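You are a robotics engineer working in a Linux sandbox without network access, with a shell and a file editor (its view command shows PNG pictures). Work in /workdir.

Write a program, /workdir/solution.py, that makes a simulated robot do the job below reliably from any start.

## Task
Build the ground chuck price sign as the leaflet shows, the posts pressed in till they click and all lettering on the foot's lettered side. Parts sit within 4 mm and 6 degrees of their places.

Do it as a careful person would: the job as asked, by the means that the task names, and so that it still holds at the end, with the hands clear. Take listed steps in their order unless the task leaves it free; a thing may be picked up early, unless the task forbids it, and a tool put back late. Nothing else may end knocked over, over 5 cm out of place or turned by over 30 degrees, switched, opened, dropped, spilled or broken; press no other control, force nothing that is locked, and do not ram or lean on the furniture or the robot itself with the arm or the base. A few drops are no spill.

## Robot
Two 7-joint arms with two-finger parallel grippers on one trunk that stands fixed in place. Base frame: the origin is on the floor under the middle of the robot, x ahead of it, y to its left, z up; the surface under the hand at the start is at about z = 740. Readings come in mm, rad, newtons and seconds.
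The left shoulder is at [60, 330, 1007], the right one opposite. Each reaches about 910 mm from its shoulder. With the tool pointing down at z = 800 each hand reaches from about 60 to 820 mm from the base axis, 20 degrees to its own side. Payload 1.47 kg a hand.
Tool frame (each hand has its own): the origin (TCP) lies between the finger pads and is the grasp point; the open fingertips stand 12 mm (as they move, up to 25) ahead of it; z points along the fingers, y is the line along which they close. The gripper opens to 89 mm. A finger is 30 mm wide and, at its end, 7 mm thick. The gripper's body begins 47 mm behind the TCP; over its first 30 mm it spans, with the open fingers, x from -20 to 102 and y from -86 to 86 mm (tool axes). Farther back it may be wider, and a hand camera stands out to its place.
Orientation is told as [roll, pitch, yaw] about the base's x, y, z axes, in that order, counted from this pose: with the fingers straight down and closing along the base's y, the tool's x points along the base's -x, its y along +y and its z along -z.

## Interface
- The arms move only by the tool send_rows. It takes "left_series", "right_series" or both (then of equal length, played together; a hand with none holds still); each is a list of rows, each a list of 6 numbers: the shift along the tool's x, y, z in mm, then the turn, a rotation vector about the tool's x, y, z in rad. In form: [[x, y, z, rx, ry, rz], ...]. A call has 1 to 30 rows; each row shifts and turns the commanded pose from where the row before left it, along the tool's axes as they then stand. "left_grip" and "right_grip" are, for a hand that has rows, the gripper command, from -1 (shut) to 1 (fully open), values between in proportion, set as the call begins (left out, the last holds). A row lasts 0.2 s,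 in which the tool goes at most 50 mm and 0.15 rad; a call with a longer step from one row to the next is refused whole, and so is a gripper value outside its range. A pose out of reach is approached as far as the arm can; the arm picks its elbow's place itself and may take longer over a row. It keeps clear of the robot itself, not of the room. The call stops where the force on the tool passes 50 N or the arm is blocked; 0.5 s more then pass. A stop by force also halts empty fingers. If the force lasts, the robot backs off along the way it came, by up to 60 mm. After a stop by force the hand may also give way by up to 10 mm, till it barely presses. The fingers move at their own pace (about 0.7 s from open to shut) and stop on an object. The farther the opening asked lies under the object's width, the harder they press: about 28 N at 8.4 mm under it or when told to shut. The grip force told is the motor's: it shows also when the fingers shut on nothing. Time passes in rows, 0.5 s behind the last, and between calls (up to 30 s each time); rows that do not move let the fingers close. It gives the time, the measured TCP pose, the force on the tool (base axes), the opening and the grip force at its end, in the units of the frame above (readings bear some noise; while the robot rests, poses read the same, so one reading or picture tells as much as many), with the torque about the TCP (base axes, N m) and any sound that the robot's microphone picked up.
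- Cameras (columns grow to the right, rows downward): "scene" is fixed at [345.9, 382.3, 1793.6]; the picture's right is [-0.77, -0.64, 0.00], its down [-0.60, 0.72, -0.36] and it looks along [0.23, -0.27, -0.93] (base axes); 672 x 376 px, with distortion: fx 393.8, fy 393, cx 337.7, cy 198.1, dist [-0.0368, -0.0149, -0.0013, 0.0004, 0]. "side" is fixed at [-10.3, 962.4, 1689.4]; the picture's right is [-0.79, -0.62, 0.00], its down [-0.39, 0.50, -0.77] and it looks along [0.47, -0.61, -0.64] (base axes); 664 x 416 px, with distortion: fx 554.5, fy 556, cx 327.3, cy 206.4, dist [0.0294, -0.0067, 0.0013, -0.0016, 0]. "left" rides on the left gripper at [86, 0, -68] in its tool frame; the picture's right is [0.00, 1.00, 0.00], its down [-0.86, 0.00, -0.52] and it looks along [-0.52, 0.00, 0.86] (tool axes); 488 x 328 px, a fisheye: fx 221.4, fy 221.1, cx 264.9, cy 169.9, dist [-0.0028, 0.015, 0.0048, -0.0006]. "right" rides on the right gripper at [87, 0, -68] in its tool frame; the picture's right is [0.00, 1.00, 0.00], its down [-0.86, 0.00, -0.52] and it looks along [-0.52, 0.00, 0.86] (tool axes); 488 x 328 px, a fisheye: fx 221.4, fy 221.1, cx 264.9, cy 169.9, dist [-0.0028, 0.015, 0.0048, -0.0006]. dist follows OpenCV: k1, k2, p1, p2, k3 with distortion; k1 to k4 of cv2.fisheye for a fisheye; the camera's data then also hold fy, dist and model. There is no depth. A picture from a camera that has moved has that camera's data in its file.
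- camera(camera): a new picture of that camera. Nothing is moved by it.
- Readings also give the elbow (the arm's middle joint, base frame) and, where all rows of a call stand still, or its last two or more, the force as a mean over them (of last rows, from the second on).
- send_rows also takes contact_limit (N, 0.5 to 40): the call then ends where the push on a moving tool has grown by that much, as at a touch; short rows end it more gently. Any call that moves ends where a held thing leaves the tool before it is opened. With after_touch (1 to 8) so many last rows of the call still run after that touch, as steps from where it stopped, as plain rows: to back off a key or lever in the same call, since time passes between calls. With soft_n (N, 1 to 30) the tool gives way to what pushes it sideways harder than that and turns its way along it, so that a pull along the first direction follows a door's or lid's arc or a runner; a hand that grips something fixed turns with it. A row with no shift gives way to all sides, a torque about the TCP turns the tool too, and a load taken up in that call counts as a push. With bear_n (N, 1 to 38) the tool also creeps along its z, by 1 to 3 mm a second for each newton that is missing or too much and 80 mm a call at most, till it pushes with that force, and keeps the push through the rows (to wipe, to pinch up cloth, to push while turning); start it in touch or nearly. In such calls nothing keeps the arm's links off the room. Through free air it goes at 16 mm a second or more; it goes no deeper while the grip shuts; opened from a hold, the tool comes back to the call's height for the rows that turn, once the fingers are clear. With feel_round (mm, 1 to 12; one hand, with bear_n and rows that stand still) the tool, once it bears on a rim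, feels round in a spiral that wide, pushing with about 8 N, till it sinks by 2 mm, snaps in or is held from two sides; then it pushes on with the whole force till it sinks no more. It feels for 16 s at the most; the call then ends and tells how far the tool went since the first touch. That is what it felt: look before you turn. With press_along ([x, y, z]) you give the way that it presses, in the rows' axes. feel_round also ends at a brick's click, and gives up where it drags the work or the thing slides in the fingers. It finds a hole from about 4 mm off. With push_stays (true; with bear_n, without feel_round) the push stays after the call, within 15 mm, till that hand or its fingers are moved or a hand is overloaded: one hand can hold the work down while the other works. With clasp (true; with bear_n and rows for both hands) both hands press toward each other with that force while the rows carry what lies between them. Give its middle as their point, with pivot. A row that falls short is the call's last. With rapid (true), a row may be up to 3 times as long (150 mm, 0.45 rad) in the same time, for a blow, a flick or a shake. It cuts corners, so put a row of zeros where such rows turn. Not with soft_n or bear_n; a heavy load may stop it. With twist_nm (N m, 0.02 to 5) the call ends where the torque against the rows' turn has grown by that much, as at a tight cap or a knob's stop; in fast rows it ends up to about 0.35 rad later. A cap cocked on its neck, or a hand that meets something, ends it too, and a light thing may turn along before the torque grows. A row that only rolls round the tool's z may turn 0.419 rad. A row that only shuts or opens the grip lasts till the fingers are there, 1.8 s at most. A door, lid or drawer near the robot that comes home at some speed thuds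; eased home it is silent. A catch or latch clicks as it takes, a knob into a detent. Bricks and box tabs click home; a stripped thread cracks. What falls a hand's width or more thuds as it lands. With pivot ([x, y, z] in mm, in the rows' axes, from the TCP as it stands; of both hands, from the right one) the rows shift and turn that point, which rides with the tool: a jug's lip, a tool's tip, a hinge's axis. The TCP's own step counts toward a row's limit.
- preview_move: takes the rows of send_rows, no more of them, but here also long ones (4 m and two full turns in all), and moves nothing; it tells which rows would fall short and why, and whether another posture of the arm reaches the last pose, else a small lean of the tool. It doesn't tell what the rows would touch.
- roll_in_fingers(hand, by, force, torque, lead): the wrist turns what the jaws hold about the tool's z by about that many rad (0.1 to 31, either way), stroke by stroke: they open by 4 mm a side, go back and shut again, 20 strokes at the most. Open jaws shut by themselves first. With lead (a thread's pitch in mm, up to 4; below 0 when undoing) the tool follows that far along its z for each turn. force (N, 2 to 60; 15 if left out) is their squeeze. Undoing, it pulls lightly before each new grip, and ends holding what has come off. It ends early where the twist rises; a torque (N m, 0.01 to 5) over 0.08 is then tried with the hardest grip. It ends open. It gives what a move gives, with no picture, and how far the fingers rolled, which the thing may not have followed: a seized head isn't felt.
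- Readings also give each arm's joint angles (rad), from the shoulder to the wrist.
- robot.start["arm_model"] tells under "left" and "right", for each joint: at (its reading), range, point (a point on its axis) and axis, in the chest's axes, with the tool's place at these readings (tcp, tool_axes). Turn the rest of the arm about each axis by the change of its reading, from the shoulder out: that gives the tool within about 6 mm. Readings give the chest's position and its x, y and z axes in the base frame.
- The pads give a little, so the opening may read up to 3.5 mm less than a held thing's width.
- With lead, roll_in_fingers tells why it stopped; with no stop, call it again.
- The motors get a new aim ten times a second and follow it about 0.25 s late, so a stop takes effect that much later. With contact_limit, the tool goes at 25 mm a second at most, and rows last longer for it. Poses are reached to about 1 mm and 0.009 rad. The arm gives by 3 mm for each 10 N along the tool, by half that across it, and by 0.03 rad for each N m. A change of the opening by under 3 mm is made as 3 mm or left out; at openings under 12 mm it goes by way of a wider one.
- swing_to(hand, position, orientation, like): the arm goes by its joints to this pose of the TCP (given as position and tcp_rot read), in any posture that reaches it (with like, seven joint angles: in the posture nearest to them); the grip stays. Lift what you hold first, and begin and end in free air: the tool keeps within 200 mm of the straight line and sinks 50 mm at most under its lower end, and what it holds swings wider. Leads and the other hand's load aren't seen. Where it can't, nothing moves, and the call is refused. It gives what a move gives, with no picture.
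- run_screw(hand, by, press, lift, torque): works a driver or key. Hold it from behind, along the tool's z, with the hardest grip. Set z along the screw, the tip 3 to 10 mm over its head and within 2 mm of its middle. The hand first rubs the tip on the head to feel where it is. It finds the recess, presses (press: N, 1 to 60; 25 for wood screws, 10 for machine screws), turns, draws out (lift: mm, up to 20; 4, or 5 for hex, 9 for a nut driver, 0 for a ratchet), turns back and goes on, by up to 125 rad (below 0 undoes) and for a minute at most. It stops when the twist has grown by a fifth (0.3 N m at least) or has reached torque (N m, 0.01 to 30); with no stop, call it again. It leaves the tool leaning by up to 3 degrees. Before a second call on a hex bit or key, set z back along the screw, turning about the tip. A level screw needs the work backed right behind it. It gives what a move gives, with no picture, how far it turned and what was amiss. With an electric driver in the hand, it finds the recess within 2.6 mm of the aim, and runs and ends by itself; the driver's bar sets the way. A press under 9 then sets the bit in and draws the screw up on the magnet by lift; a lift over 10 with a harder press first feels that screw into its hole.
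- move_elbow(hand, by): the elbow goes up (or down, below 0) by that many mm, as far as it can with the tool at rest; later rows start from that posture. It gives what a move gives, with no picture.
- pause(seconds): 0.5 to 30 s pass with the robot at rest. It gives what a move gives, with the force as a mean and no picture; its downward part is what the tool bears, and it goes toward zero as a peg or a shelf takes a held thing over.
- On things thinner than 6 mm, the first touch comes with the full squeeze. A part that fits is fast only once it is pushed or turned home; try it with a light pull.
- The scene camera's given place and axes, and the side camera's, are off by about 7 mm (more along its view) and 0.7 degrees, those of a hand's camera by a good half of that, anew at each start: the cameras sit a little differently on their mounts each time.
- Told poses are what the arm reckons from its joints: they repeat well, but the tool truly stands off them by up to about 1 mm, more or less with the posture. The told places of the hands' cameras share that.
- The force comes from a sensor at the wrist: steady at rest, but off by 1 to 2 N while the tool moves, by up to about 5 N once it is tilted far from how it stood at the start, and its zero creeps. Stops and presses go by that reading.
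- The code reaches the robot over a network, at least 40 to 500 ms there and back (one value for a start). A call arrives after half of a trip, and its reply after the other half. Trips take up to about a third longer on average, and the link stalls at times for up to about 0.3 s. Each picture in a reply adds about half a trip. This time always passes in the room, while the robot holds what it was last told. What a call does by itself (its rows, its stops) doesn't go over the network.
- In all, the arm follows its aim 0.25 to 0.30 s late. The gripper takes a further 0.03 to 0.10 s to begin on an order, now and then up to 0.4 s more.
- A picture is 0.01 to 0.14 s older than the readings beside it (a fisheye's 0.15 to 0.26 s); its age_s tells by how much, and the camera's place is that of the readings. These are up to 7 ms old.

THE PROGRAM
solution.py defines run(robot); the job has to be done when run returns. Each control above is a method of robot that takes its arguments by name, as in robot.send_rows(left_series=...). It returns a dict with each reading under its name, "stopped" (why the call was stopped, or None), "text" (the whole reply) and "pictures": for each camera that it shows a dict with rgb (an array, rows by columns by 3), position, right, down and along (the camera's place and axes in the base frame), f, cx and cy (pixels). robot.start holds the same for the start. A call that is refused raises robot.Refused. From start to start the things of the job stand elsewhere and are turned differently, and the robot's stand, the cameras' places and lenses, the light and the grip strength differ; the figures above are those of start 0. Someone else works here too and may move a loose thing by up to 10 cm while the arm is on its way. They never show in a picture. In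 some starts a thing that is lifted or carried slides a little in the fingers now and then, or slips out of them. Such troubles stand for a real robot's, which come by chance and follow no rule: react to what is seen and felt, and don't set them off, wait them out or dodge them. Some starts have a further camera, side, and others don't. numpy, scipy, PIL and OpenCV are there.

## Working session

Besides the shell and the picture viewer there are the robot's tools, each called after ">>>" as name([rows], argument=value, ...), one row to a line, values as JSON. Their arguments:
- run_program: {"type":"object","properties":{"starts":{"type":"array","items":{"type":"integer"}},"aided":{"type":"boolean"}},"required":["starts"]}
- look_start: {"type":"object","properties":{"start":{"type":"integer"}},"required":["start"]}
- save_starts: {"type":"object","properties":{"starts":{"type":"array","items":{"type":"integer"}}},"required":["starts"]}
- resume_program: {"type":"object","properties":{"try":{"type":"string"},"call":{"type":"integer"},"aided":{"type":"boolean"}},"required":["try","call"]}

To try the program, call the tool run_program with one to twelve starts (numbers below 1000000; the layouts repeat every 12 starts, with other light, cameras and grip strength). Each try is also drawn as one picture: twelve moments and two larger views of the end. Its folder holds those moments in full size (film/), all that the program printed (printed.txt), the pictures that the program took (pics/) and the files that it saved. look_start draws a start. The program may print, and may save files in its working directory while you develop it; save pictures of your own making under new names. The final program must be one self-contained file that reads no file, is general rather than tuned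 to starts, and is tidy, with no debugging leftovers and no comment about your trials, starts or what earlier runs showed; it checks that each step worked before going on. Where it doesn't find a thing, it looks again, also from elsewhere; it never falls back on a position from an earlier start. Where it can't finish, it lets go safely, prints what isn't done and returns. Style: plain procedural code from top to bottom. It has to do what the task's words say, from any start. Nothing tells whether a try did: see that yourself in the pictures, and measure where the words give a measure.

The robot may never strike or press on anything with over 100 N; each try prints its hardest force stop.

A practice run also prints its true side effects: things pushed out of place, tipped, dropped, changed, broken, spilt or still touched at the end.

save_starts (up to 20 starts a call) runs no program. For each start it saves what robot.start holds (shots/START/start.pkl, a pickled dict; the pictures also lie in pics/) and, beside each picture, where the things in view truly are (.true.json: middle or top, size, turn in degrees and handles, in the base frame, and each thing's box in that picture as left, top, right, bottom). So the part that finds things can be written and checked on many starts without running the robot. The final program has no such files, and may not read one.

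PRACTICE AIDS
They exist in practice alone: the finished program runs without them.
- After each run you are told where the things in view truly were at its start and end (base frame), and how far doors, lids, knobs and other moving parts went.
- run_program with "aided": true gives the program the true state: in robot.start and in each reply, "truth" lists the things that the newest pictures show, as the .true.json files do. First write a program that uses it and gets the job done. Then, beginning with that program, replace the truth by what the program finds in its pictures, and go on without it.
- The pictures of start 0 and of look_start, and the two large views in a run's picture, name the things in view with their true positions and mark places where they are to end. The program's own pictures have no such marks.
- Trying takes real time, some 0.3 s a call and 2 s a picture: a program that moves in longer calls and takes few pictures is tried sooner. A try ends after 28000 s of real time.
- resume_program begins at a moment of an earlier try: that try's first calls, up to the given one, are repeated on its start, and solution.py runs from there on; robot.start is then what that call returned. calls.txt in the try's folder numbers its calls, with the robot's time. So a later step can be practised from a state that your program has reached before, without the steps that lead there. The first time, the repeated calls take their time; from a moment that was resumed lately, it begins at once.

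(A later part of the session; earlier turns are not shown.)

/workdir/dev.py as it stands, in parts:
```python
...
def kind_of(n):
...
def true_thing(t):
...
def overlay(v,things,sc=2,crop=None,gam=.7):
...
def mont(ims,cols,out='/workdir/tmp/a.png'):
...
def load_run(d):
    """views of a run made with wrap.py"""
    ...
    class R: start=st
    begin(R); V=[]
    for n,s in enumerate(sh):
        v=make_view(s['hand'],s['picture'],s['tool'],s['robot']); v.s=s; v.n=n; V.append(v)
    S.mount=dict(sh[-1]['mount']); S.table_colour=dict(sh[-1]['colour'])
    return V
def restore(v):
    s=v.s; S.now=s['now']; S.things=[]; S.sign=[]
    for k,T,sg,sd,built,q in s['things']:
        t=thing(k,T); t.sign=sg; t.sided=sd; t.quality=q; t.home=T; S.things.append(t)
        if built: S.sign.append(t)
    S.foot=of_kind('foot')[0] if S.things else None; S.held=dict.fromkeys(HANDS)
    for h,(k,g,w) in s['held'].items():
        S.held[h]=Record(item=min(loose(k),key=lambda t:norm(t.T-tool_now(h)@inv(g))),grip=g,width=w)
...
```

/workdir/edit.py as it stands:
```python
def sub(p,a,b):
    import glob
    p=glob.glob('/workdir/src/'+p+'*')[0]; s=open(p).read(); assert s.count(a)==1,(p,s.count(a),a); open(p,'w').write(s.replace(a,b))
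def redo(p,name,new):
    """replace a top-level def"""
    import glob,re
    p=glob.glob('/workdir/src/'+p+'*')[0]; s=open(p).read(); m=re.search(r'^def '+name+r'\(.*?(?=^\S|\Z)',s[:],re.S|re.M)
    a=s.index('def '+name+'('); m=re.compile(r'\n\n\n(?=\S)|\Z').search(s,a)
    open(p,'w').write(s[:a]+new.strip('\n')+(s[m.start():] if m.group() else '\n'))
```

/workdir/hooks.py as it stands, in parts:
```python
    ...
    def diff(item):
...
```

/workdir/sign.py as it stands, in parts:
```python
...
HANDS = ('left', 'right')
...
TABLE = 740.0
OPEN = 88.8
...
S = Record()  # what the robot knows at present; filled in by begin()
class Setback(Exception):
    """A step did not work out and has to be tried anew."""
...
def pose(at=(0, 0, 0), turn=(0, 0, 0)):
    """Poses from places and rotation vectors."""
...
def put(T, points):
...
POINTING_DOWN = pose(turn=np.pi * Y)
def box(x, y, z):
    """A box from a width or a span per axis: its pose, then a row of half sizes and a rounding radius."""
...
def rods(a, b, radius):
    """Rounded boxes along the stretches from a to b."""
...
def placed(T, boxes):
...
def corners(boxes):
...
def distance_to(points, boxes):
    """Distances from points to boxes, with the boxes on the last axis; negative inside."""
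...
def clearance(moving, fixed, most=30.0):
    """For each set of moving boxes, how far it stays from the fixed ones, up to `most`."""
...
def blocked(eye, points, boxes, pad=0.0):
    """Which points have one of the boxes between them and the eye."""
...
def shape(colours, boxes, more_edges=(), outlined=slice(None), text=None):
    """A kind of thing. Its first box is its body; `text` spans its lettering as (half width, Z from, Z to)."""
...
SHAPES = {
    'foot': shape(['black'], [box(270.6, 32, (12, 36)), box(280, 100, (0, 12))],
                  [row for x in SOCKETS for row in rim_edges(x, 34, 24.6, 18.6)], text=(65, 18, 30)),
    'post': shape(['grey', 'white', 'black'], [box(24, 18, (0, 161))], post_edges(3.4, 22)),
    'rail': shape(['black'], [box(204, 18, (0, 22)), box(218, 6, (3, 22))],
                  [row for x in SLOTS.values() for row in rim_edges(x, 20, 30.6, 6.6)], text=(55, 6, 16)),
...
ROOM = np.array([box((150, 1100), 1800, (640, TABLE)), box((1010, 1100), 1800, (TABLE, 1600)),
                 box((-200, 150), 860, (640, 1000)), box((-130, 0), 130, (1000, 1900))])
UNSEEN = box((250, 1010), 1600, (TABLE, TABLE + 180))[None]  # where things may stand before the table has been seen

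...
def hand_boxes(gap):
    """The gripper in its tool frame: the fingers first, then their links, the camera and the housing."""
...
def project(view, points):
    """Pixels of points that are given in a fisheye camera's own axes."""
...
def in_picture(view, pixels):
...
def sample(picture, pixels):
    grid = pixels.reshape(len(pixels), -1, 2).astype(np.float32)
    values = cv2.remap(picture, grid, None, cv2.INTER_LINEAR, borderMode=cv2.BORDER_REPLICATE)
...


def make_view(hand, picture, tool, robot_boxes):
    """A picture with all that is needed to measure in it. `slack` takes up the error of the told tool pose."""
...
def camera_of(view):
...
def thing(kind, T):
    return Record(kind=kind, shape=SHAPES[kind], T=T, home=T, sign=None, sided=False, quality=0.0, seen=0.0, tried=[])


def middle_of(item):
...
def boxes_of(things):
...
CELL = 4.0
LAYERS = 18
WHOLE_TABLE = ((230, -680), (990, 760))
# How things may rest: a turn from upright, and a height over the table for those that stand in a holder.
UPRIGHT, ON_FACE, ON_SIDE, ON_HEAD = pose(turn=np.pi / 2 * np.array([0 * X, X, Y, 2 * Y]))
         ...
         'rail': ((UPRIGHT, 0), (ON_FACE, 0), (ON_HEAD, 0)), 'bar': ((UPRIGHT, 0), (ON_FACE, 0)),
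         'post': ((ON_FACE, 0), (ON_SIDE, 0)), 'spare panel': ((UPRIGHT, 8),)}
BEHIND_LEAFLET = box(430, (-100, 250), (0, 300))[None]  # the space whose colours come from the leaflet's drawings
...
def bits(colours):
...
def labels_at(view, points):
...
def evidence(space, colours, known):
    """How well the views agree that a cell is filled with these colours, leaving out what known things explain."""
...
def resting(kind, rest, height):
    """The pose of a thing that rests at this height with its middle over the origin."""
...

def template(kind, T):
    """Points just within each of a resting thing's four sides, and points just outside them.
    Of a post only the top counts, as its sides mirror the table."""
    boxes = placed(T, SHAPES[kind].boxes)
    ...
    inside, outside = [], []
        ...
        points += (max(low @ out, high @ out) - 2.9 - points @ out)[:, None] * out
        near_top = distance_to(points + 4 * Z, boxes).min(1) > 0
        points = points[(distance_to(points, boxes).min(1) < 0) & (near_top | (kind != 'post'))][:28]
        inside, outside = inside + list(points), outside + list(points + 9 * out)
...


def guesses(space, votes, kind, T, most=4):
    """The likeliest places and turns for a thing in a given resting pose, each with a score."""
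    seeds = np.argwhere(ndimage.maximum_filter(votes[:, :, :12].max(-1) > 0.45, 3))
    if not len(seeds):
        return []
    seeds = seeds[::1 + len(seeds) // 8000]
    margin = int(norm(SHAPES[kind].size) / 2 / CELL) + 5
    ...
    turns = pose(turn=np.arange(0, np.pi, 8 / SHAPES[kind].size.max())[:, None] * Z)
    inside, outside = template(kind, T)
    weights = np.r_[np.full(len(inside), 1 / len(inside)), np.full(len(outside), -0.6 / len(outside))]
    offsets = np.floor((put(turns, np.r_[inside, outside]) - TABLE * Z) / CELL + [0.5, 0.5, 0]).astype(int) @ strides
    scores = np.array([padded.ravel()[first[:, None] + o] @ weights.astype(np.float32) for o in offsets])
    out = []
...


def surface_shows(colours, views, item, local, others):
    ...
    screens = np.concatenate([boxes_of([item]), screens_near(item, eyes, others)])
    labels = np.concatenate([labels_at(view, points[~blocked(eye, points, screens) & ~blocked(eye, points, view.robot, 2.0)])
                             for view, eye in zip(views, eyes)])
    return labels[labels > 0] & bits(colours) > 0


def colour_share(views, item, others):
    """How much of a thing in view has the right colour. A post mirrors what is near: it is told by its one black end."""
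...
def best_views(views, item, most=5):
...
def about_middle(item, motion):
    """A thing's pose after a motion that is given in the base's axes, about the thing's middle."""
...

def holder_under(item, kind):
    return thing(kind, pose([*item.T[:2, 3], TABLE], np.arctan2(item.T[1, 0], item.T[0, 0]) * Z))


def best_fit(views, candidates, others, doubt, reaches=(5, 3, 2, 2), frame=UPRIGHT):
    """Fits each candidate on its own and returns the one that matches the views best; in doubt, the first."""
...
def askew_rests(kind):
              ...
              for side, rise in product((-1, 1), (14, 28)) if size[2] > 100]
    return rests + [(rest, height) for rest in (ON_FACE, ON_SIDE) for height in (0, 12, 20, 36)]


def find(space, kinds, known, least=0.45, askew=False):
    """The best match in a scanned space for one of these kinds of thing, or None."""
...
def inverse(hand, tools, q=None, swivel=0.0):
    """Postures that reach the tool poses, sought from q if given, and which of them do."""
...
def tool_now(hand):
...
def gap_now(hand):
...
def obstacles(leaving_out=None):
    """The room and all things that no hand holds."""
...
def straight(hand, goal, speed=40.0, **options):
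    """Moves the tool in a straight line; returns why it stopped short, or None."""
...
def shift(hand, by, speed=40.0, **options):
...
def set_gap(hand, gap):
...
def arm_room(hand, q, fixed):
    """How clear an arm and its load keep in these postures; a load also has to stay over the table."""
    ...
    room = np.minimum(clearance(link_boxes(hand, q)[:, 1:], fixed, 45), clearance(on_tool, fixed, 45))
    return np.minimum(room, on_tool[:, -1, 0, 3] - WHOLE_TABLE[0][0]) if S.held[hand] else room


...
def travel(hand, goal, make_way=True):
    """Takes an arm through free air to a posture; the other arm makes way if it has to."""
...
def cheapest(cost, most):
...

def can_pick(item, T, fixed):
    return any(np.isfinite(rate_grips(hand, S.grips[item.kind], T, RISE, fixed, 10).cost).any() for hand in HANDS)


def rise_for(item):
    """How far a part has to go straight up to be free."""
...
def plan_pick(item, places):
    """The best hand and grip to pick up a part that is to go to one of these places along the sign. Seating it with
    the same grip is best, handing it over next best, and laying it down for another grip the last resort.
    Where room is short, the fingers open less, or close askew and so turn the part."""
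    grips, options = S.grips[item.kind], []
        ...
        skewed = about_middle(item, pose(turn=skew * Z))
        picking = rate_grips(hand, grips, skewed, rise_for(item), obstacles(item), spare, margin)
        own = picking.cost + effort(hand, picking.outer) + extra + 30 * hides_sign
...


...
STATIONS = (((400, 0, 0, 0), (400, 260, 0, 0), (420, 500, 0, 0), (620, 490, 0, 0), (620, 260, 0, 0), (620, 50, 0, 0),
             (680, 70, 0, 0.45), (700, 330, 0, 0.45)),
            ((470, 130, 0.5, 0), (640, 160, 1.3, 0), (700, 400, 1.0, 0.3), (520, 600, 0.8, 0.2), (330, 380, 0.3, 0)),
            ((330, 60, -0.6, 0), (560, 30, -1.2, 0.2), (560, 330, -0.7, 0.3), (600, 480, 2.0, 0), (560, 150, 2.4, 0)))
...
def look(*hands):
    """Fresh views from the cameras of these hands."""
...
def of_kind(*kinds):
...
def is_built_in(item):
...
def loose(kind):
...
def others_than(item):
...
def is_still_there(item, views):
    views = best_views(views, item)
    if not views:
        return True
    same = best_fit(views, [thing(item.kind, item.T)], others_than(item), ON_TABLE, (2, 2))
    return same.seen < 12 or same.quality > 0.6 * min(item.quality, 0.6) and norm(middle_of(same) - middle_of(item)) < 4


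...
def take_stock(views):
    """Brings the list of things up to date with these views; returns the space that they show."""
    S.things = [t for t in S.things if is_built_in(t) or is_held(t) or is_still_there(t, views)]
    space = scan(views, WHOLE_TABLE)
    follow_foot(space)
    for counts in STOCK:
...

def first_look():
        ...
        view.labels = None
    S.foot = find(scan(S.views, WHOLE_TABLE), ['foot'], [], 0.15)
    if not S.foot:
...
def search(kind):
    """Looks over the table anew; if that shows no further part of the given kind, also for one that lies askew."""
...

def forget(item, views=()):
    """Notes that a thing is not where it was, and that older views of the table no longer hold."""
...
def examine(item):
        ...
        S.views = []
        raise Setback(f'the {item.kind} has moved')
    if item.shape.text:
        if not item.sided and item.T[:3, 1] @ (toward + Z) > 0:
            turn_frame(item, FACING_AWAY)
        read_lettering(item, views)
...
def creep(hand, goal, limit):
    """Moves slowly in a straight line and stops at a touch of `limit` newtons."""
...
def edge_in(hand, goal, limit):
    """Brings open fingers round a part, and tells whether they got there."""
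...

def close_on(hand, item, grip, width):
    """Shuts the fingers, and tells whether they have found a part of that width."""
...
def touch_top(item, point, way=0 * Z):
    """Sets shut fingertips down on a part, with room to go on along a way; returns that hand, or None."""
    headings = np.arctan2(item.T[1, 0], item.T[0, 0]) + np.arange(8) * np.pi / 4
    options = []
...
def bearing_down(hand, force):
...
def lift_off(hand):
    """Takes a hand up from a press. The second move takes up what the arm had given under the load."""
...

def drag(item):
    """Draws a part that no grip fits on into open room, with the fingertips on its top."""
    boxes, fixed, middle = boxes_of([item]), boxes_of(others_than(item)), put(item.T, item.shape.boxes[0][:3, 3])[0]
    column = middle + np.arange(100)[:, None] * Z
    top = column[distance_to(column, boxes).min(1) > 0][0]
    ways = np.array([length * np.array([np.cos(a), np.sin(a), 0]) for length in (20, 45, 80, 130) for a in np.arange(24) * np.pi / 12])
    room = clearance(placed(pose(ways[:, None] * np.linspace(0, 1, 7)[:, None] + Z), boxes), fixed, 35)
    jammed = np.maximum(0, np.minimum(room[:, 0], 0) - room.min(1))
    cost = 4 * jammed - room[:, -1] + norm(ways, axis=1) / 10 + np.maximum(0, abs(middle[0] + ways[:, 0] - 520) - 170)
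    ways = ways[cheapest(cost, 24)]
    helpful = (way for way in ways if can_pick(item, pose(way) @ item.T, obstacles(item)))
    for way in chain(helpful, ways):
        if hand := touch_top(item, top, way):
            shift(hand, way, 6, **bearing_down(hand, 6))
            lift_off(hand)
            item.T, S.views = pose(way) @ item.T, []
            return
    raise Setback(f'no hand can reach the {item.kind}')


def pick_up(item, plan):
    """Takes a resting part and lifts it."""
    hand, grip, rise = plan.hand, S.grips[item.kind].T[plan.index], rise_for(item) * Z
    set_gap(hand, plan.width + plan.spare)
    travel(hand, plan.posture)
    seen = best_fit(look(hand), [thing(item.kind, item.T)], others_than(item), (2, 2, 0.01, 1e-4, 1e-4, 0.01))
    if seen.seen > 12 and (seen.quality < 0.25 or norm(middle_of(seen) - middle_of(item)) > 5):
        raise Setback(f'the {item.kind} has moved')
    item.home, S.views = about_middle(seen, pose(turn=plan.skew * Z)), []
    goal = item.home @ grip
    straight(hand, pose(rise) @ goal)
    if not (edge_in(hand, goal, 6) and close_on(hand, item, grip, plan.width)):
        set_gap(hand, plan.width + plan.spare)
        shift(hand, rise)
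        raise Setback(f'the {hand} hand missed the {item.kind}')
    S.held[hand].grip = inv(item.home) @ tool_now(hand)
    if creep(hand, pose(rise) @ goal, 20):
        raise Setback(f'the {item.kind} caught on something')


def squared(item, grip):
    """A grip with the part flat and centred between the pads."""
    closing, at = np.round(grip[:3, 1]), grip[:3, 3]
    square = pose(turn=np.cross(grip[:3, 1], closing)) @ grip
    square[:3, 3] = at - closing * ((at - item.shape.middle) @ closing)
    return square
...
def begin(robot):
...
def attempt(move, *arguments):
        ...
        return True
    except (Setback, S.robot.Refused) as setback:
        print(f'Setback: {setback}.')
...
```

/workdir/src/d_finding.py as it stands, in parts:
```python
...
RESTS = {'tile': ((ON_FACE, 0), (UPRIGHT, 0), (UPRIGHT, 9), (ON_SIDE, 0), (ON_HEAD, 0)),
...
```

```bash
cd /workdir && sed -n '452,466p' runs/017_start42/log.txt | grep -v swing | sed -E 's/  +/ /g' | cut -c1-140; sed -n '520,545p' runs/017_start42/log.txt | grep -E "pick|send" | sed -E 's/  +/ /g' | cut -c1-140; cat > tmp/l42.py <<'E'
from dev import *
import re
V=load_run('017_start42'); L=open('/workdir/runs/017_start42/log.txt').read().split('\n')
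i=int([re.search(r'view (\d+)',l).group(1) for l in L[:466] if '@ view' in l][-1]); restore(V[i]); tool=tool_now('right'); print(i,tool)
for dz in (0,):
    T=tool.copy(); T[2,3]=769.7; B=placed(T,hand_boxes(43))
    for t in S.things:
        c=[clearance(b[None],boxes_of([t])) for b in B]
        if min(c)<8: print(t.kind,middle_of(t),np.degrees(np.arctan2(t.T[1,0],t.T[0,0])),np.array(c))
for t in V[i].s['truth']:
    if norm(np.array(t['centre'])[:2]-[522,131])<170: print(t['name'],t['centre'],t['yaw'])
E
./py tmp/l42.py
```

```text
< plan_pick {cost=6.69 hand=right width=36.00 spare=7} <tile [522.67 131.64 746. ] q0.69> cpu6.8
> pick_up <tile [522.67 131.64 746. ] q0.69> {cost=6.69 hand=right width=36.00 spare=7}
 # 311 send_ r [ 299.7 -559.5 1039.9] F [ 0.6 -0.1 -0.3] gap 42.9 n1 
 @ view 65 right call 320
 # 321 send_ r [524.2 140.8 836.1] F [ 0.5 -0.5 -0.1] gap 42.9 n1 
 # 322 send_ r [524. 139.6 769.7] F [ 0.1 -0.1 0.4] gap 42.9 n15 contact_limit=6 stopped in row 15 (right hand): the force on the tool chang
 # 323 send_ r [523. 139.5 770.1] F [ 0.9 -0.5 -0.1] gap 43.1 n1 
 # 324 send_ r [522.9 140. 839.1] F [ 0.9 -0.4 -0.8] gap 42.9 n2 
> plan_pick <tile [481.54 254.07 746. ] q0.76> .
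< plan_pick {cost=6.16 hand=right width=36.00 spare=14.00} <tile [481.54 254.07 746. ] q0.76> cpu2.3
> pick_up <tile [481.54 254.07 746. ] q0.76> {cost=6.16 hand=right width=36.00 spare=14.00}
 # 362 send_ r [ 300.1 -559.8 1039.7] F [ 0.5 -0.4 -0.2] gap 49.9 n1 
 # 373 send_ r [483. 247.3 835.9] F [ 0.5 -0.3 -0.2] gap 49.9 n1 
 # 374 send_ r [482.8 247.1 765.3] F [ 0.7 -0.5 0. ] gap 49.9 n15 contact_limit=6 
 # 375 send_ r [482.8 247.1 765.4] F [ 0.4 -0.4 -0.2] gap 36.1 n1 
 # 376 send_ r [482.5 247.2 836.5] F [ 0.7 -0.4 -1. ] gap 36.1 n15 contact_limit=20 
< pick_up None <tile [481.89 254.79 817.09] q0.76> cpu0.2
65 [[  0.14   0.99   0.   523.9 ]
 [  0.99  -0.14   0.   139.5 ]
 [  0.     0.    -1.   835.6 ]
 [  0.     0.     0.     1.  ]]
foot [607.81 199.93 758.  ] -90.13859248140801 [30.    2.8  30.    8.21 30.   19.05 30.   17.33 30.   30.  ]
tile [522.67 131.64 746.  ] -8.248475404927794 [ 3.35  3.61  8.07  8.15 23.07 23.15 30.   30.   30.   30.  ]
price rail [608.0, 200.0, 787.0] -90.0
dollar tile [607.0, 278.0, 818.0] -90.0
point tile [482.0, 255.0, 746.0] -171.0
figure nine tile [523.0, 133.0, 746.0] -9.0
grooved post [608.0, 85.0, 835.0] -90.0
sign foot [608.0, 200.0, 758.0] -90.0
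```

```bash
cd /workdir && cat > tmp/e13.py <<'E'
import sys; sys.path.insert(0,'/workdir')
from edit import *
# zone and upright posts
sub('d_',"WHOLE_TABLE = ((230, -680), (990, 760))","WHOLE_TABLE = ((166, -680), (990, 760))")
sub('d_',"""         'post': ((ON_FACE, 0), (ON_SIDE, 0)), 'spare panel': ((UPRIGHT, 8),)}""",
"""         'post': ((ON_FACE, 0), (ON_SIDE, 0), (UPRIGHT, 0), (UPRIGHT, 28)), 'spare panel': ((UPRIGHT, 8),)}""")
sub('d_',"Of a post only the top counts, as its sides mirror the table.","Of a post only the top and the plug count, as its sides mirror the table.")
sub('d_',"""        near_top = distance_to(points + 4 * Z, boxes).min(1) > 0
        points = points[(distance_to(points, boxes).min(1) < 0) & (near_top | (kind != 'post'))][:28]""",
"""        counts = (distance_to(points + 4 * Z, boxes).min(1) > 0) | (put(inv(T), points)[:, 2] < 20) | (kind != 'post')
        points = points[(distance_to(points, boxes).min(1) < 0) & counts][:28]""")
sub('d_',"""    return rests + [(rest, height) for rest in (ON_FACE, ON_SIDE) for height in (0, 12, 20, 36)]""",
"""    return rests + list(product((ON_FACE, ON_SIDE, UPRIGHT), (0, 12, 20, 36)))""")
sub('e_',"on_tool[:, -1, 0, 3] - WHOLE_TABLE[0][0]) if","on_tool[:, -1, 0, 3] - NEAREST_LOAD) if")
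sub('b_',"UNSEEN = box(","NEAREST_LOAD = 230.0  # a held part is carried at least this far ahead, over the table\nUNSEEN = box(")
# bumps
sub('c_',"sign=None, sided=False, quality=0.0, seen=0.0, tried=[])","sign=None, sided=False, quality=0.0, seen=0.0,\n                  tried=[], bumps=0)")
sub('f_',"def can_pick(item, T, fixed):",'''def round_about(item):
    """What a hand has to keep off at a part. Each bump on the way to it makes the other things count as larger."""
    fixed = obstacles(item)
    fixed[len(ROOM):, 4, 3] += 2 * min(item.bumps, 3)
    return fixed


def can_pick(item, T, fixed):''')
sub('f_',"rise_for(item), obstacles(item), spare, margin)","rise_for(item), round_about(item), spare, margin)")
sub('f_',"Where room is short, the fingers open less, or close askew and so turn the part.","Where room is short, the fingers open less, or close askew.")
redo('h_','close_on','''
def close_on(hand, item, grip, width, skew=0.0):
    """Shuts the fingers, and tells whether they have found a part of that width."""
    set_gap(hand, 0)
    if width - 4.5 < gap_now(hand) < width + 2.5 + 30 * abs(skew):
        S.held[hand] = Record(item=item, grip=grip, width=width, misses=0)
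    return S.held[hand] is not None
''')
redo('h_','pick_up','''
def pick_up(item, plan):
    """Takes a resting part and lifts it. One that stays askew in the fingers counts as missed, and is laid down again."""
    hand, grip, rise = plan.hand, S.grips[item.kind].T[plan.index], rise_for(item) * Z
    set_gap(hand, plan.width + plan.spare)
    travel(hand, plan.posture)
    seen = best_fit(look(hand), [thing(item.kind, item.T)], others_than(item), (2, 2, 0.01, 1e-4, 1e-4, 0.01))
    if seen.seen > 12 and (seen.quality < 0.25 or norm(middle_of(seen) - middle_of(item)) > 5):
        raise Setback(f'the {item.kind} has moved')
    item.home, S.views = about_middle(seen, pose(turn=plan.skew * Z)), []
    goal = item.home @ grip
    straight(hand, pose(rise) @ goal)
    got_there = edge_in(hand, goal, 6)
    item.bumps = 0 if got_there else item.bumps + 1
    if not (got_there and close_on(hand, item, grip, plan.width, plan.skew)):
        set_gap(hand, plan.width + plan.spare)
        shift(hand, rise)
        raise Setback(f'the {hand} hand missed the {item.kind}')
    held = S.held[hand]
    if plan.skew and gap_now(hand) > plan.width + 1.2:
        item.home, held.width, held.misses = seen.T, gap_now(hand), 2
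    held.grip = inv(item.home) @ tool_now(hand)
    if creep(hand, pose(rise) @ goal, 20):
        raise Setback(f'the {item.kind} caught on something')
''')
redo('h_','drag','''
def drag(item):
    """Draws a part that no grip fits on into open room, with the fingertips on its top."""
    boxes, fixed, middle = boxes_of([item]), boxes_of(others_than(item)), put(item.T, item.shape.boxes[0][:3, 3])[0]
    column = middle + np.arange(200)[:, None] * Z
    top = column[distance_to(column, boxes).min(1) > 0][0]
    headings = heading_of(item) + np.arange(24) * np.pi / 12
    ways = np.array([length * np.array([np.cos(a), np.sin(a), 0]) for length in (20, 45, 80, 130, 190, 260) for a in headings])
    room = clearance(placed(pose(ways[:, None] * np.linspace(0, 1, 11)[:, None] + Z), boxes), fixed, 35)
    jammed = np.maximum(0, np.minimum(room[:, 0], 0) - room.min(1))
    astray = np.maximum(0, abs(middle + ways - [520, 0, 0])[:, :2] - [170, 440]).sum(1)
    ways = ways[cheapest(6 * jammed - room[:, -1] + norm(ways, axis=1) / 10 + np.diff(np.c_[0 * astray, astray])[:, 0] / 3, 40)]
    helpful = (way for way in ways if can_pick(item, pose(way) @ item.T, round_about(item)))
    for way in chain(helpful, ways):
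        if hand := touch_top(item, top, way):
            shift(hand, way, 6, **bearing_down(hand, 6))
            lift_off(hand)
            item.T, S.views = pose(way) @ item.T, []
            return
    raise Setback(f'no hand can reach the {item.kind}')
'''.replace("np.diff(np.c_[0 * astray, astray])[:, 0] / 3","astray / 3"))
sub('h_',"headings = np.arctan2(item.T[1, 0], item.T[0, 0]) + np.arange(8) * np.pi / 4","headings = heading_of(item) + np.arange(8) * np.pi / 4")
sub('d_',"""def holder_under(item, kind):
    return thing(kind, pose([*item.T[:2, 3], TABLE], np.arctan2(item.T[1, 0], item.T[0, 0]) * Z))""",
'''def heading_of(item):
    """Which way a thing is turned on the table, by the most level of its axes."""
    x, y, _ = item.T[:3, 0 if abs(item.T[2, 0]) < 0.7 else 2]
    return np.arctan2(y, x)


def holder_under(item, kind):
    return thing(kind, pose([*item.T[:2, 3], TABLE], heading_of(item) * Z))''')
sub('d_','by the most level of its axes.','by an axis of it that lies about level.')
# neighbours
sub('g_',"def forget(item, views=()):",'''def refit_neighbours(item, views):
    """Sets the places of the things that lie close round a part by close views of it."""
    for other in others_than(item):
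        if not is_built_in(other) and 2 < clearance(boxes_of([other]), boxes_of([item]), 50) < 45:
            same = best_fit(views, [thing(other.kind, other.T)], others_than(other), (2, 2, 0.01, 1e-4, 1e-4, 0.02), (4, 3, 2, 2))
            if same.quality > 0.4 and same.seen > 25:
                other.T = same.T


def forget(item, views=()):''')
sub('g_',"""        raise Setback(f'the {item.kind} has moved')
    if item.shape.text:""","""        raise Setback(f'the {item.kind} has moved')
    if len(views) > 1:
        refit_neighbours(item, views)
    if item.shape.text:""")
E
python tmp/e13.py && cat > tmp/cov.py <<'E'
from dev import *
V=load_run('017_start41'); restore(V[16]); 
g=np.stack(np.meshgrid(np.arange(190,960,40),np.arange(-600,761,50),[746],indexing='ij'),-1)[:,:,0].astype(float)
tot=0
for n,st in enumerate(STATIONS):
    c=np.zeros(g.shape[:2],int)
    for hand in HANDS:
        side=np.sign(S.arm[hand].points[1,1])
        tools=np.array([pose([x, side * y, 1010], -side * turn * Z) @ pose(turn=(0.09 - lean) * Y) @ POINTING_DOWN for x,y,turn,lean in st])
        q,ok=inverse(hand,tools); ok&=arm_room(hand,q,np.concatenate([ROOM]))>10; print(n,hand,ok*1)
        for T in tools[ok]:
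            v=[x for x in V if x.hand==hand][0]; cam=T@S.mount[hand]; P=g.reshape(-1,3); L=put(inv(cam),P)
            c+=(in_picture(v,project(v,L))&~blocked(cam[:3,3],P,placed(T,hand_boxes(OPEN)),2)&(norm(L,axis=1)<520)).reshape(c.shape)
    tot=tot+c
    if n<2:
        for r,x in zip(np.minimum(tot,9),g[:,0,0]):
            if x<330 or x>860: print(int(x),''.join(map(str,r)))
E
./py tmp/cov.py
```

```text
0 left [1 1 1 1 1 1 1 1]
0 right [1 1 1 1 1 1 1 1]
190 0110002200012100022000110000
230 1111144444444444444411111111
270 2222244444444444444422222211
310 2222244444444444444432222211
870 2222343355556545533432222200
910 2222233345554545533332222000
950 0111111222322232221111110000
1 left [1 1 1 1 1]
1 right [1 1 1 1 1]
190 1222223312234322133122220000
230 2233365567676766655633322222
270 3444466677886887766644443322
310 3444467688888888867654443322
870 3334565577656657755654333300
910 3334455566654556755554333100
950 1222333443432343443332221100
2 left [1 1 1 1 1]
2 right [1 1 1 1 1]
```

```bash
cd /workdir && cat > tmp/r1.py <<'E'
from dev import *
import re,time
def tours(run,after):
    L=open(f'/workdir/runs/{run}/log.txt').read().split('\n'); n=[k for k,l in enumerate(L) if after in l][-1]; out=[]; cur=[]
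    for l in L[n:]:
        if '> search' in l: cur=[]
        if '@ view' in l: cur.append(int(l.split()[2]))
        if '> take_stock' in l: out.append(list(cur))
    return out
for run,after,kind in (('017_start41','show SETBACK the tile slipped','tile'),('017_start37','INJECT drop post','post')):
    V=load_run(run); T=tours(run,after); views=[]
    restore(V[T[0][0]])
    for t in T[:3]:
        views=views[-20:]+[V[i] for i in t]; t0=time.time(); take_stock(views)
        print(run,len(views),'%.0fs'%(time.time()-t0),[(middle_of(x).round(),round(x.quality,2),round(x.T[2,2],1)) for x in loose(kind)])
    item=min(loose(kind),key=lambda t:norm(middle_of(t)[:2]-([202,209] if kind=='tile' else [703,-241])))
    if kind=='tile':
        T0=item.T
        for a in range(0,180,30):
            item.T=about_middle(thing('tile',T0),pose(turn=np.radians(a)*Z)); p=plan_pick(item,[0]); print(a,p and (round(p.cost,1),p.hand,p.width,p.spare,p.skew))
    else:
        p=plan_pick(item,[115]); print(p and (round(p.cost,1),p.hand,p.width,p.spare))
E
./py tmp/r1.py | sed 's/np.float64//g; s/array//g'
```

```text
./py: line 2:  7640 Killed                     PYTHONPATH=/workdir:$PYTHONPATH python "$@"
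```

```bash
cd /workdir && free -m; cat /sys/fs/cgroup/memory.max 2>/dev/null; ls -la runs/017_start41/views.pkl runs/017_start37/views.pkl; df -h /workdir | tail -1; python - <<'E'
s=open('/workdir/dev.py').read()
s=s.replace("""    begin(R); V=[]
    for n,s in enumerate(sh):
        v=make_view(s['hand'],s['picture'],s['tool'],s['robot']); v.s=s; v.n=n; V.append(v)
""","""    begin(R)
    class L:
        c={}
        def __len__(s): return len(sh)
        def __getitem__(o,n):
            if isinstance(n,slice): return [o[k] for k in range(len(sh))[n]]
            if n not in o.c:
                s=sh[n]; v=make_view(s['hand'],s['picture'],s['tool'],s['robot']); v.s=s; v.n=n; o.c[n]=v
                if len(o.c)>80: o.c.pop(next(iter(o.c)))
            return o.c[n]
    V=L()
""")
open('/workdir/dev.py','w').write(s)
E
./py tmp/r1.py | sed 's/np.float64//g; s/array//g'
```

```text
               total        used        free      shared  buff/cache   available
Mem:            3984         243        3839          13          52        3741
Swap:              0           0           0
-rw-r--r-- 1 agent agent 250118575 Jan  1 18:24 runs/017_start37/views.pkl
-rw-r--r-- 1 agent agent 281068049 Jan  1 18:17 runs/017_start41/views.pkl
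/dev/vda        252G  5.7G   76G   7% /
017_start41 16 4s [(([ 688., -413.,  746.]), (0.76), (-0.0)), (([ 528., -326.,  781.]), (0.67), (1.0)), (([ 633., -198.,  781.]), (0.81), (1.0)), (([ 528., -198.,  781.]), (0.82), (1.0)), (([475., 163., 746.]), (0.83), (0.0)), (([513.,  97., 746.]), (0.86), (-0.0)), (([202., 209., 746.]), (0.67), (-0.0))]
017_start41 26 5s [(([ 688., -413.,  746.]), (0.76), (-0.0)), (([ 528., -326.,  781.]), (0.67), (1.0)), (([ 633., -198.,  781.]), (0.81), (1.0)), (([ 528., -198.,  781.]), (0.82), (1.0)), (([475., 163., 746.]), (0.83), (0.0)), (([513.,  97., 746.]), (0.86), (-0.0)), (([202., 209., 746.]), (0.67), (-0.0))]
017_start41 30 5s [(([ 528., -326.,  781.]), (0.67), (1.0)), (([ 633., -198.,  781.]), (0.81), (1.0)), (([ 528., -198.,  781.]), (0.82), (1.0)), (([202., 209., 746.]), (0.67), (-0.0))]
0 ((21.8), 'right', (36.0), 14.0, 0)
30 ((22.0), 'right', (36.0), 14.0, 0)
60 ((22.3), 'right', (64.0), 14.0, 0)
90 ((22.3), 'right', (64.0), 14.0, 0)
120 ((7.8), 'right', (36.0), 14.0, 0)
150 ((6.5), 'right', (36.0), 14.0, 0)Traceback (most recent call last):
  File "/workdir/tmp/r1.py", line 14, in <module>
    views=views[-20:]+[V[i] for i in t]; t0=time.time(); take_stock(views)
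                                                         ~~~~~~~~~~^^^^^^^
  File "/workdir/sign.py", line 1422, in take_stock
    while len(of_kind('post')) < 2 and (item := find(space, ['post'], S.things, 0.4)):
                                                ~~~~^^^^^^^^^^^^^^^^^^^^^^^^^^^^^^^^
  File "/workdir/sign.py", line 671, in find
    best = best_fit(best_views(space.views, leader), rivals, known, ANYHOW if askew else ON_TABLE)
  File "/workdir/sign.py", line 630, in best_fit
    fit(views, [([item], in_own_axes(item, doubt, frame))], around, reaches)
    ~~~^^^^^^^^^^^^^^^^^^^^^^^^^^^^^^^^^^^^^^^^^^^^^^^^^^^^^^^^^^^^^^^^^^^^^
  File "/workdir/sign.py", line 382, in fit
    screens = {id(t): screens_near(t, eyes, [o for o in others if all(o is not i for i in items)]) for t in items}
                      ~~~~~~~~~~~~^^^^^^^^^^^^^^^^^^^^^^^^^^^^^^^^^^^^^^^^^^^^^^^^^^^^^^^^^^^^^^^^
  File "/workdir/sign.py", line 370, in screens_near
    sights = rods(middle, np.array(eyes), norm(item.shape.size) / 2)
  File "/workdir/sign.py", line 73, in rods
    z = unit(b - a)
             ~~^~~
ValueError: operands could not be broadcast together with shapes (0,) (0,3) 
```

```bash
cd /workdir && cat > tmp/e14.py <<'E'
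import sys; sys.path.insert(0,'/workdir')
from edit import *
sub('c_',"sights = rods(middle, np.array(eyes), norm(item.shape.size) / 2)","sights = rods(middle, np.reshape(eyes, (-1, 3)), norm(item.shape.size) / 2)")
sub('d_',"""    labels = np.concatenate([labels_at(view, points[~blocked(eye, points, screens) & ~blocked(eye, points, view.robot, 2.0)])
                             for view, eye in zip(views, eyes)])
""","""    labels = np.array([label for view, eye in zip(views, eyes) for label in
                       labels_at(view, points[~blocked(eye, points, screens) & ~blocked(eye, points, view.robot, 2.0)])], int)
""")
sub('g_',"""    views = best_views(views, item)
    if not views:
        return True
    same = best_fit(views, [thing""","""    same = best_fit(best_views(views, item), [thing""")
sub('i_',"    except (Setback, S.robot.Refused) as setback:","    except (Setback, S.robot.Refused, ValueError, IndexError) as setback:")
E
python tmp/e14.py; sed -i "s/(('017_start41','show SETBACK the tile slipped','tile'),/(/; s/'post')):/'post'),):/" tmp/r1.py;  ./py tmp/r1.py | sed 's/np.float64//g; s/array//g'; cat > tmp/r2.py <<'E'
from dev import *
import time
V=load_run('017_start40'); 
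for i in (65,69,72):
    restore(V[i]); item=loose('rail')[0]; b=of_kind('bar')[0]; print('bar before',middle_of(b))
    refit_neighbours(item,V[i-1:i+1]); print('after',middle_of(b),np.degrees(heading_of(b)), 'rail',middle_of(item))
    for item.bumps in (0,1):
        p=plan_pick(item,[0]); print(p and (round(p.cost,1),p.hand,p.width,p.spare,p.skew))
        T=item.T; t0=time.time()
        sign.set_gap=sign.travel=sign.straight=sign.creep=sign.lift_off=lambda *a,**k:None; sign.shift=lambda h,w,*a,**k:print(' drag',h,w)
        drag(item); p=plan_pick(item,[0]); print(' then',p and (round(p.cost,1),p.hand,p.width,p.spare,p.skew),'%.0fs'%(time.time()-t0)); item.T=T
E
./py tmp/r2.py | sed 's/np.float64//g; s/array//g'
```

```text
017_start37 16 6s [(([ 740., -295.,  828.]), (0.57), (1.0))]
017_start37 32 8s [(([ 740., -295.,  828.]), (0.57), (1.0))]
017_start37 30 8s [(([ 740., -295.,  828.]), (0.57), (1.0))]
((0.3), 'right', (18.0), 14.0)
bar before [728.78 312.06 755.  ]
after [730.74 313.98 755.  ] 88.25387398044722 rail [775.23 280.25 749.  ]
None
 drag left [  0.84 190.     0.  ]
 then ((8.3), 'left', (22.0), 14.0, 0) 1s
None
 drag left [  0.84 190.     0.  ]
 then ((8.3), 'left', (22.0), 14.0, 0) 1s
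bar before [728.78 312.06 755.  ]
after [730.42 313.34 755.  ] 88.63261254700555 rail [757.17 247.62 749.  ]
None
 drag left [  0.32 190.     0.  ]
 then ((6.2), 'left', (22.0), 14.0, 0) 1s
None
 drag left [  0.32 190.     0.  ]
 then ((6.2), 'left', (22.0), 14.0, 0) 1s
bar before [728.78 312.06 755.  ]
after [730.56 313.42 755.  ] 88.91037533742258 rail [764.4  267.72 749.  ]
((11.2), 'left', (22.0), 7, 0)
 drag left [  0.51 130.     0.  ]
 then ((7.6), 'left', (22.0), 7, 0) 1s
None
 drag left [  0.74 190.     0.  ]
 then ((6.6), 'left', (22.0), 14.0, 0) 1s
```

```bash
cd /workdir && cat > tmp/r3.py <<'E'
exec(open('/workdir/tmp/r1.py').read().split('for run,after')[0])
V=load_run('017_start37'); T=tours('017_start37','INJECT drop post'); views=[V[i] for i in T[0]]; restore(views[0]); space=take_stock(views)
tr=[t for v in views for t in v.s['truth'] if 'grooved' in t['name'] and t['centre'][0]<720][0]; print(tr['centre'],tr['yaw'],tr['tilt'])
t=true_thing(tr); bv=best_views(views,t); best_fit(bv,[t],S.things,ON_TABLE); print('true fit',middle_of(t),t.quality,t.seen,colour_share(bv,t,S.things))
votes=evidence(space,SHAPES['post'].colours,S.things)
i,j=int((703-166)/4),int((-241+680)/4); print(np.round(votes[i-4:i+5,j-5:j+6,2],1))
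for n,(rest,h) in enumerate(RESTS['post']):
    print(n,[(round(s,2),middle_of(g).round()) for s,g in guesses(space,votes,'post',resting('post',rest,TABLE+h))])
ims=[]
for v in bv[:4]:
    c=project(v,put(inv(camera_of(v)),middle_of(t)))[0]
    im=overlay(v,[t],2); h,w=im.shape[:2]; x,y=np.clip(int(w-c[0]*2),0,w),np.clip(int(h-c[1]*2),0,h)
    ims.append(cv2.copyMakeBorder(im,150,150,150,150,0)[y:y+300,x:x+300])
mont(ims,4)
E
./py tmp/r3.py | sed 's/np.float64//g; s/np.float32//g; s/array//g'
```

```text
[703.0, -241.0, 821.0] -89.0 0
true fit [ 703.96 -241.35  821.  ] 0.5685749902905218 264.9407906723181 0.746031746031746
[[-0.3 -0.3 -0.3 -0.3 -0.3 -0.3 -0.3 -0.3 -0.3 -0.3 -0.3]
 [-0.3 -0.3 -0.3 -0.3 -0.3 -0.3 -0.3 -0.3 -0.3 -0.3 -0.3]
 [-0.3 -0.3 -0.3 -0.3  0.1  0.   0.4  0.2  0.1  0.2 -0.3]
 [-0.3 -0.3 -0.3  0.5  0.8  1.   1.   1.   1.   0.2  0.3]
 [-0.3 -0.3 -0.3 -0.3 -0.3 -0.3 -0.3  0.1  0.2  0.1  0. ]
 [-0.3 -0.3 -0.3 -0.3 -0.3 -0.2 -0.2  0.2  0.5  0.2  0.2]
 [-0.3 -0.3 -0.3 -0.3  0.1  0.2  0.6  0.5  0.5  0.5  0.4]
 [-0.  -0.  -0.  -0.   0.   0.   0.   0.   0.   0.   0. ]
 [-0.  -0.  -0.   0.   0.   0.   0.   0.   0.   0.   0. ]]
0 [((0.69), ([ 906., -668.,  749.])), ((0.67), ([ 306., -656.,  749.])), ((0.65), ([906., 660., 749.])), ((0.62), ([ 610., -664.,  749.]))]
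1 [((0.67), ([ 906., -656.,  752.])), ((0.67), ([ 310., -652.,  752.])), ((0.65), ([574.,  48., 752.])), ((0.63), ([906., 660., 752.]))]
2 [((0.77), ([ 978., -660.,  820.])), ((0.76), ([182.,  12., 820.])), ((0.75), ([ 182., -300.,  820.])), ((0.74), ([182., 284., 820.]))]
3 [((0.76), ([ 190., -268.,  848.])), ((0.72), ([ 974., -668.,  848.])), ((0.72), ([574.,  84., 848.])), ((0.72), ([730., 308., 848.]))]
```

View /workdir/tmp/a.png

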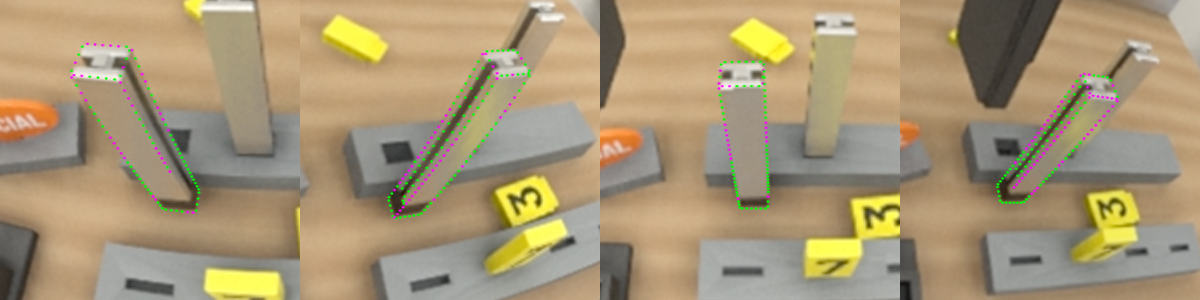

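```bash
cd /workdir && cat > tmp/e15.py <<'E'
import sys; sys.path.insert(0,'/workdir')
from edit import *
sub('d_',"""         'post': ((ON_FACE, 0), (ON_SIDE, 0), (UPRIGHT, 0), (UPRIGHT, 28)), 'spare panel': ((UPRIGHT, 8),)}""",
"""         'post': ((ON_FACE, 0), (ON_SIDE, 0), *product([UPRIGHT], (0, 12, 20, 28, 36))), 'spare panel': ((UPRIGHT, 8),)}
POST_TOPS = TABLE + 150  # a standing post shows by its top, above this height""")
redo('d_','scan','''
def scan(views, zone, floor=TABLE, layers=LAYERS):
    """What each view shows at each cell of the space over a zone of the table, from a height upward."""
    xs, ys = (np.arange(low, high, CELL) for low, high in zip(*zone))
    cells = np.stack(np.meshgrid(xs, ys, floor + CELL * (np.arange(layers) + 0.5), indexing='ij'), -1).astype(np.float32)
    labels = np.array([labels_at(view, cells) for view in views])
    return Record(views=views, floor=floor, cells=cells, labels=labels * (labels & bits(['no robot']) > 0))


def table_zone(views):
    """The lowest and highest x and y of the table's top, as far as the views show it."""
    space = scan(views, WHOLE_TABLE, layers=1)
    bare, seen = ((space.labels & bits([colour]) > 0).sum(0)[..., 0] for colour in ('table', 'any'))
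    rows, columns = (np.flatnonzero(bare.sum(axis) > 0.25 * seen.sum(axis)) for axis in (1, 0))
    return space.cells[rows[[0, -1]], columns[[0, -1]], 0, :2] + [[0], [CELL]]
''')
redo('d_','template','''
def template(kind, T, floor):
    """Points just within each of a resting thing's four sides, and points just outside them, in a scanned space.
    Of a post only the top counts, as its sides mirror the table."""
    boxes = placed(T, SHAPES[kind].boxes)
    low, high = corners(boxes).min(0), corners(boxes).max(0)
    low[2], high[2] = np.clip([low[2], high[2]], floor, floor + (CELL if kind == 'leaflet' else CELL * LAYERS))
    inside, outside = [], []
    for out in (X, -X, Y, -Y):
        points = np.random.default_rng(0).uniform(low, high, (1500, 3))
        points += (max(low @ out, high @ out) - 2.9 - points @ out)[:, None] * out
        near_top = distance_to(points + 4 * Z, boxes).min(1) > 0
        points = points[(distance_to(points, boxes).min(1) < 0) & (near_top | (kind != 'post'))][:28]
        inside, outside = inside + list(points), outside + list(points + 9 * out)
    return np.array(inside), np.array(outside)
''')
sub('d_',"""    if not len(seeds):
        return []
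""","""    inside, outside = template(kind, T, space.floor)
    if not len(seeds) or not len(inside):
        return []
""")
sub('d_',"""    inside, outside = template(kind, T)
""","")
sub('d_',"np.r_[inside, outside]) - TABLE * Z)","np.r_[inside, outside]) - space.floor * Z)")
sub('d_',"WHOLE_TABLE = ((166, -680), (990, 760))","WHOLE_TABLE = ((150, -700), (990, 780))")
sub('g_',"""    space = scan(views, WHOLE_TABLE)
    follow""","""    zone = table_zone(views)
    space = scan(views, zone)
    follow""")
sub('g_',"""    while len(of_kind('post')) < 2 and (item := find(space, ['post'], S.things, 0.4)):
        S.things.append(item)
""","""    for heights in (space, scan(views, zone, POST_TOPS)) if len(of_kind('post')) < 2 else ():
        while len(of_kind('post')) < 2 and (item := find(heights, ['post'], S.things, 0.4)):
            S.things.append(item)
""")
sub('g_',"find(scan(S.views, WHOLE_TABLE), ['foot']","find(scan(S.views, table_zone(S.views)), ['foot']")
E
python tmp/e15.py; ./py tmp/r1.py | sed 's/np.float64//g; s/array//g'; cat > tmp/st.py <<'E'
# first stock of every run, against the truth
from dev import *
import glob, multiprocessing as mp, time
def one(d):
    V=load_run(d); views=[V[i] for i in range(16)]; restore(V[16]); t0=time.time()
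    S.foot=find(scan(views,table_zone(views)),['foot'],[],0.15); S.things,S.sign=[S.foot],[S.foot]; take_stock(views)
    T={(t['name'],tuple(t['centre'])):t for v in views for t in v.s['truth']}.values(); out=[]; used=set()
    for t in T:
        k=kind_of(t['name']); c=[x for x in S.things if x.kind==k or 'holder' in k and 'holder' in x.kind]
        x=min(c,key=lambda x:norm(middle_of(x)-t['centre']),default=None); e=norm(middle_of(x)-t['centre']) if x else 999
        if e<15: used.add(id(x))
        if e>5: out.append(f"{t['name']} {e:.0f}")
    out+=[f'extra {x.kind} {middle_of(x).round()}' for x in S.things if id(x) not in used]
    return d.split('/')[-1]+' '+str(table_zone(views).ravel())+' %.0fs '%(time.time()-t0)+'; '.join(out)
if __name__=='__main__':
    for r in mp.Pool(2).map(one,sorted(sum([glob.glob(f'/workdir/runs/{p}*') for p in sys.argv[1:]],[]))): print(r)
E
OMP_NUM_THREADS=1 ./py tmp/st.py 015 016 017
```

```text
017_start37 16 8s [(([ 740., -295.,  828.]), (0.57), (1.0))]
017_start37 32 11s [(([ 740., -295.,  828.]), (0.57), (1.0))]
017_start37 30 11s [(([ 740., -295.,  828.]), (0.57), (1.0)), (([ 704., -242.,  820.]), (0.42), (1.0))]
((0.2), 'right', (18.0), 14.0)
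015_start24 [ 194. -548.  990.  748.] 18s 
015_start28 [ 194. -648.  990.  652.] 18s 
015_start29 [ 194. -548.  990.  748.] 17s 
015_start3 [ 194. -648.  990.  652.] 17s 
016_start30 [ 194. -452.  990.  780.] 16s 
016_start31 [ 194. -648.  990.  652.] 17s offer flag 5; flag holder 5
016_start32 [ 194. -600.  990.  700.] 16s figure eight tile 8
016_start33 [ 194. -648.  990.  652.] 16s 
016_start34 [ 194. -648.  990.  652.] 17s 
016_start35 [ 194. -496.  990.  780.] 15s 
017_start36 [ 194. -548.  990.  748.] 16s 
017_start37 [ 194. -648.  990.  652.] 17s figure eight tile 7; figure seven tile 10
017_start38 [ 194. -548.  990.  752.] 17s 
017_start39 [ 194. -648.  990.  652.] 16s 
017_start40 [ 194. -648.  990.  652.] 17s 
017_start41 [ 194. -548.  990.  752.] 17s 
017_start42 [ 194. -448.  990.  780.] 15s 
017_start43 [ 194. -648.  990.  652.] 17s offer flag 10; flag holder 10
```

```bash
cd /workdir && sed -i 's/WHOLE_TABLE = ((150, -700), (990, 780))/WHOLE_TABLE = ((150, -700), (990, 900))/' src/d_finding.py && cat > tmp/r3.py <<'E'
exec(open('/workdir/tmp/r1.py').read().split('for run,after')[0])
V=load_run('017_start37'); T=tours('017_start37','INJECT drop post'); views=[V[i] for i in T[0]]; restore(views[0]); take_stock(views)
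space=scan(views,table_zone(views),POST_TOPS)
votes=evidence(space,SHAPES['post'].colours,S.things)
i,j=int((703-194)/4),int((-241+648)/4); print(np.round(votes[i-3:i+4,j-4:j+5,2],1))
for n,(rest,h) in enumerate(RESTS['post']):
    print(n,[(round(float(s),2),middle_of(g).round(),round(np.degrees(heading_of(g)))) for s,g in guesses(space,votes,'post',resting('post',rest,TABLE+h))])
real=sign.best_fit
def bf(v,c,*a):
    r=real(v,c,*a); print([(middle_of(t).round(),round(np.degrees(heading_of(t))),round(t.quality,2)) for t in c]); return r
sign.best_fit=bf; find(space,['post'],S.things,0.4)
E
./py tmp/r3.py | sed 's/np.float64//g; s/np.float32//g; s/array//g; s/  */ /g' | cut -c1-250 | head -24; grep -h -A3 "> examine <flag" runs/017_start43/log.txt | head -1;  grep -h "truth offer flag" runs/017_start43/log.txt | head -2
```

```text
[[-0.3 -0.3 -0.3 -0.3 -0.3 -0.3 -0.3 -0.3 -0.3]
 [-0.3 -0.3 -0.3 0.1 0.1 0.4 0.2 0. -0.3]
 [-0.3 -0.3 0.4 1. 1. 1. 1. 1. -0.3]
 [-0.3 -0.3 0.4 0.9 1. 1. 0.6 0.3 -0.3]
 [-0.3 -0.3 -0.3 1. 1. 1. 1. 0.6 -0.3]
 [-0.3 -0.3 1. 1. 1. 1. 1. 1. -0.3]
 [-0.3 -0.3 -0.2 -0.3 0.3 -0.3 -0.3 -0.3 -0.3]]
0 []
1 []
2 [(0.84, ([750., 492., 820.]), 85), (0.79, ([746., 428., 820.]), 179), (0.77, ([690., 488., 820.]), 85), (0.74, ([698., 392., 820.]), 88)]
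3 [(0.92, ([422., 464., 832.]), 177), (0.87, ([522., 352., 832.]), 177), (0.86, ([ 438., -468., 832.]), 6), (0.86, ([ 534., -344., 832.]), 3)]
4 [(0.95, ([ 534., -464., 840.]), 91), (0.88, ([422., 464., 840.]), 88), (0.87, ([ 590., -356., 840.]), 3), (0.85, ([638., 464., 840.]), 88)]
5 [(0.93, ([ 586., -240., 848.]), 162), (0.88, ([ 478., -468., 848.]), 97), (0.88, ([462., 452., 848.]), 91), (0.87, ([574., 448., 848.]), 3)]
6 [(0.99, ([ 478., -468., 856.]), 179), (0.94, ([ 430., -444., 856.]), 179), (0.93, ([ 582., -460., 856.]), 91), (0.88, ([ 630., -464., 856.]), 88)]
[(([ 475., -468., 856.]), 178, (0.03)), (([ 479., -468., 849.]), 93, (0.03))]
[(([ 532., -463., 840.]), 89, (0.03))]
[(([ 428., -444., 856.]), 179, (0.01)), (([ 439., -469., 832.]), 4, (0.04))]
[(([ 586., -239., 848.]), 169, (0.06))]
[(([ 583., -458., 857.]), 92, (0.01))]
[(([423., 466., 833.]), 174, (0.04)), (([423., 465., 840.]), 88, (0.05)), (([462., 452., 849.]), 88, (0.06))]
[(([ 630., -465., 856.]), 89, (0.04))]
[(([ 588., -354., 840.]), 0, (0.05))]
[(([572., 449., 848.]), 0, (0.04))]
[(([522., 351., 833.]), 178, (0.15))]
> examine <flag  [731.77  57.29 776.5 ] q0.56>
  truth offer flag est-true [ 0.51 -0.55 -0.5 ] yaw -96.0 tilt 0 est yaw -96.2 tilt 0.0
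  truth offer flag est-true [ 0.75 -0.56 -0.  ] yaw -110.0 tilt 90 est yaw -109.8 tilt 90.0
```

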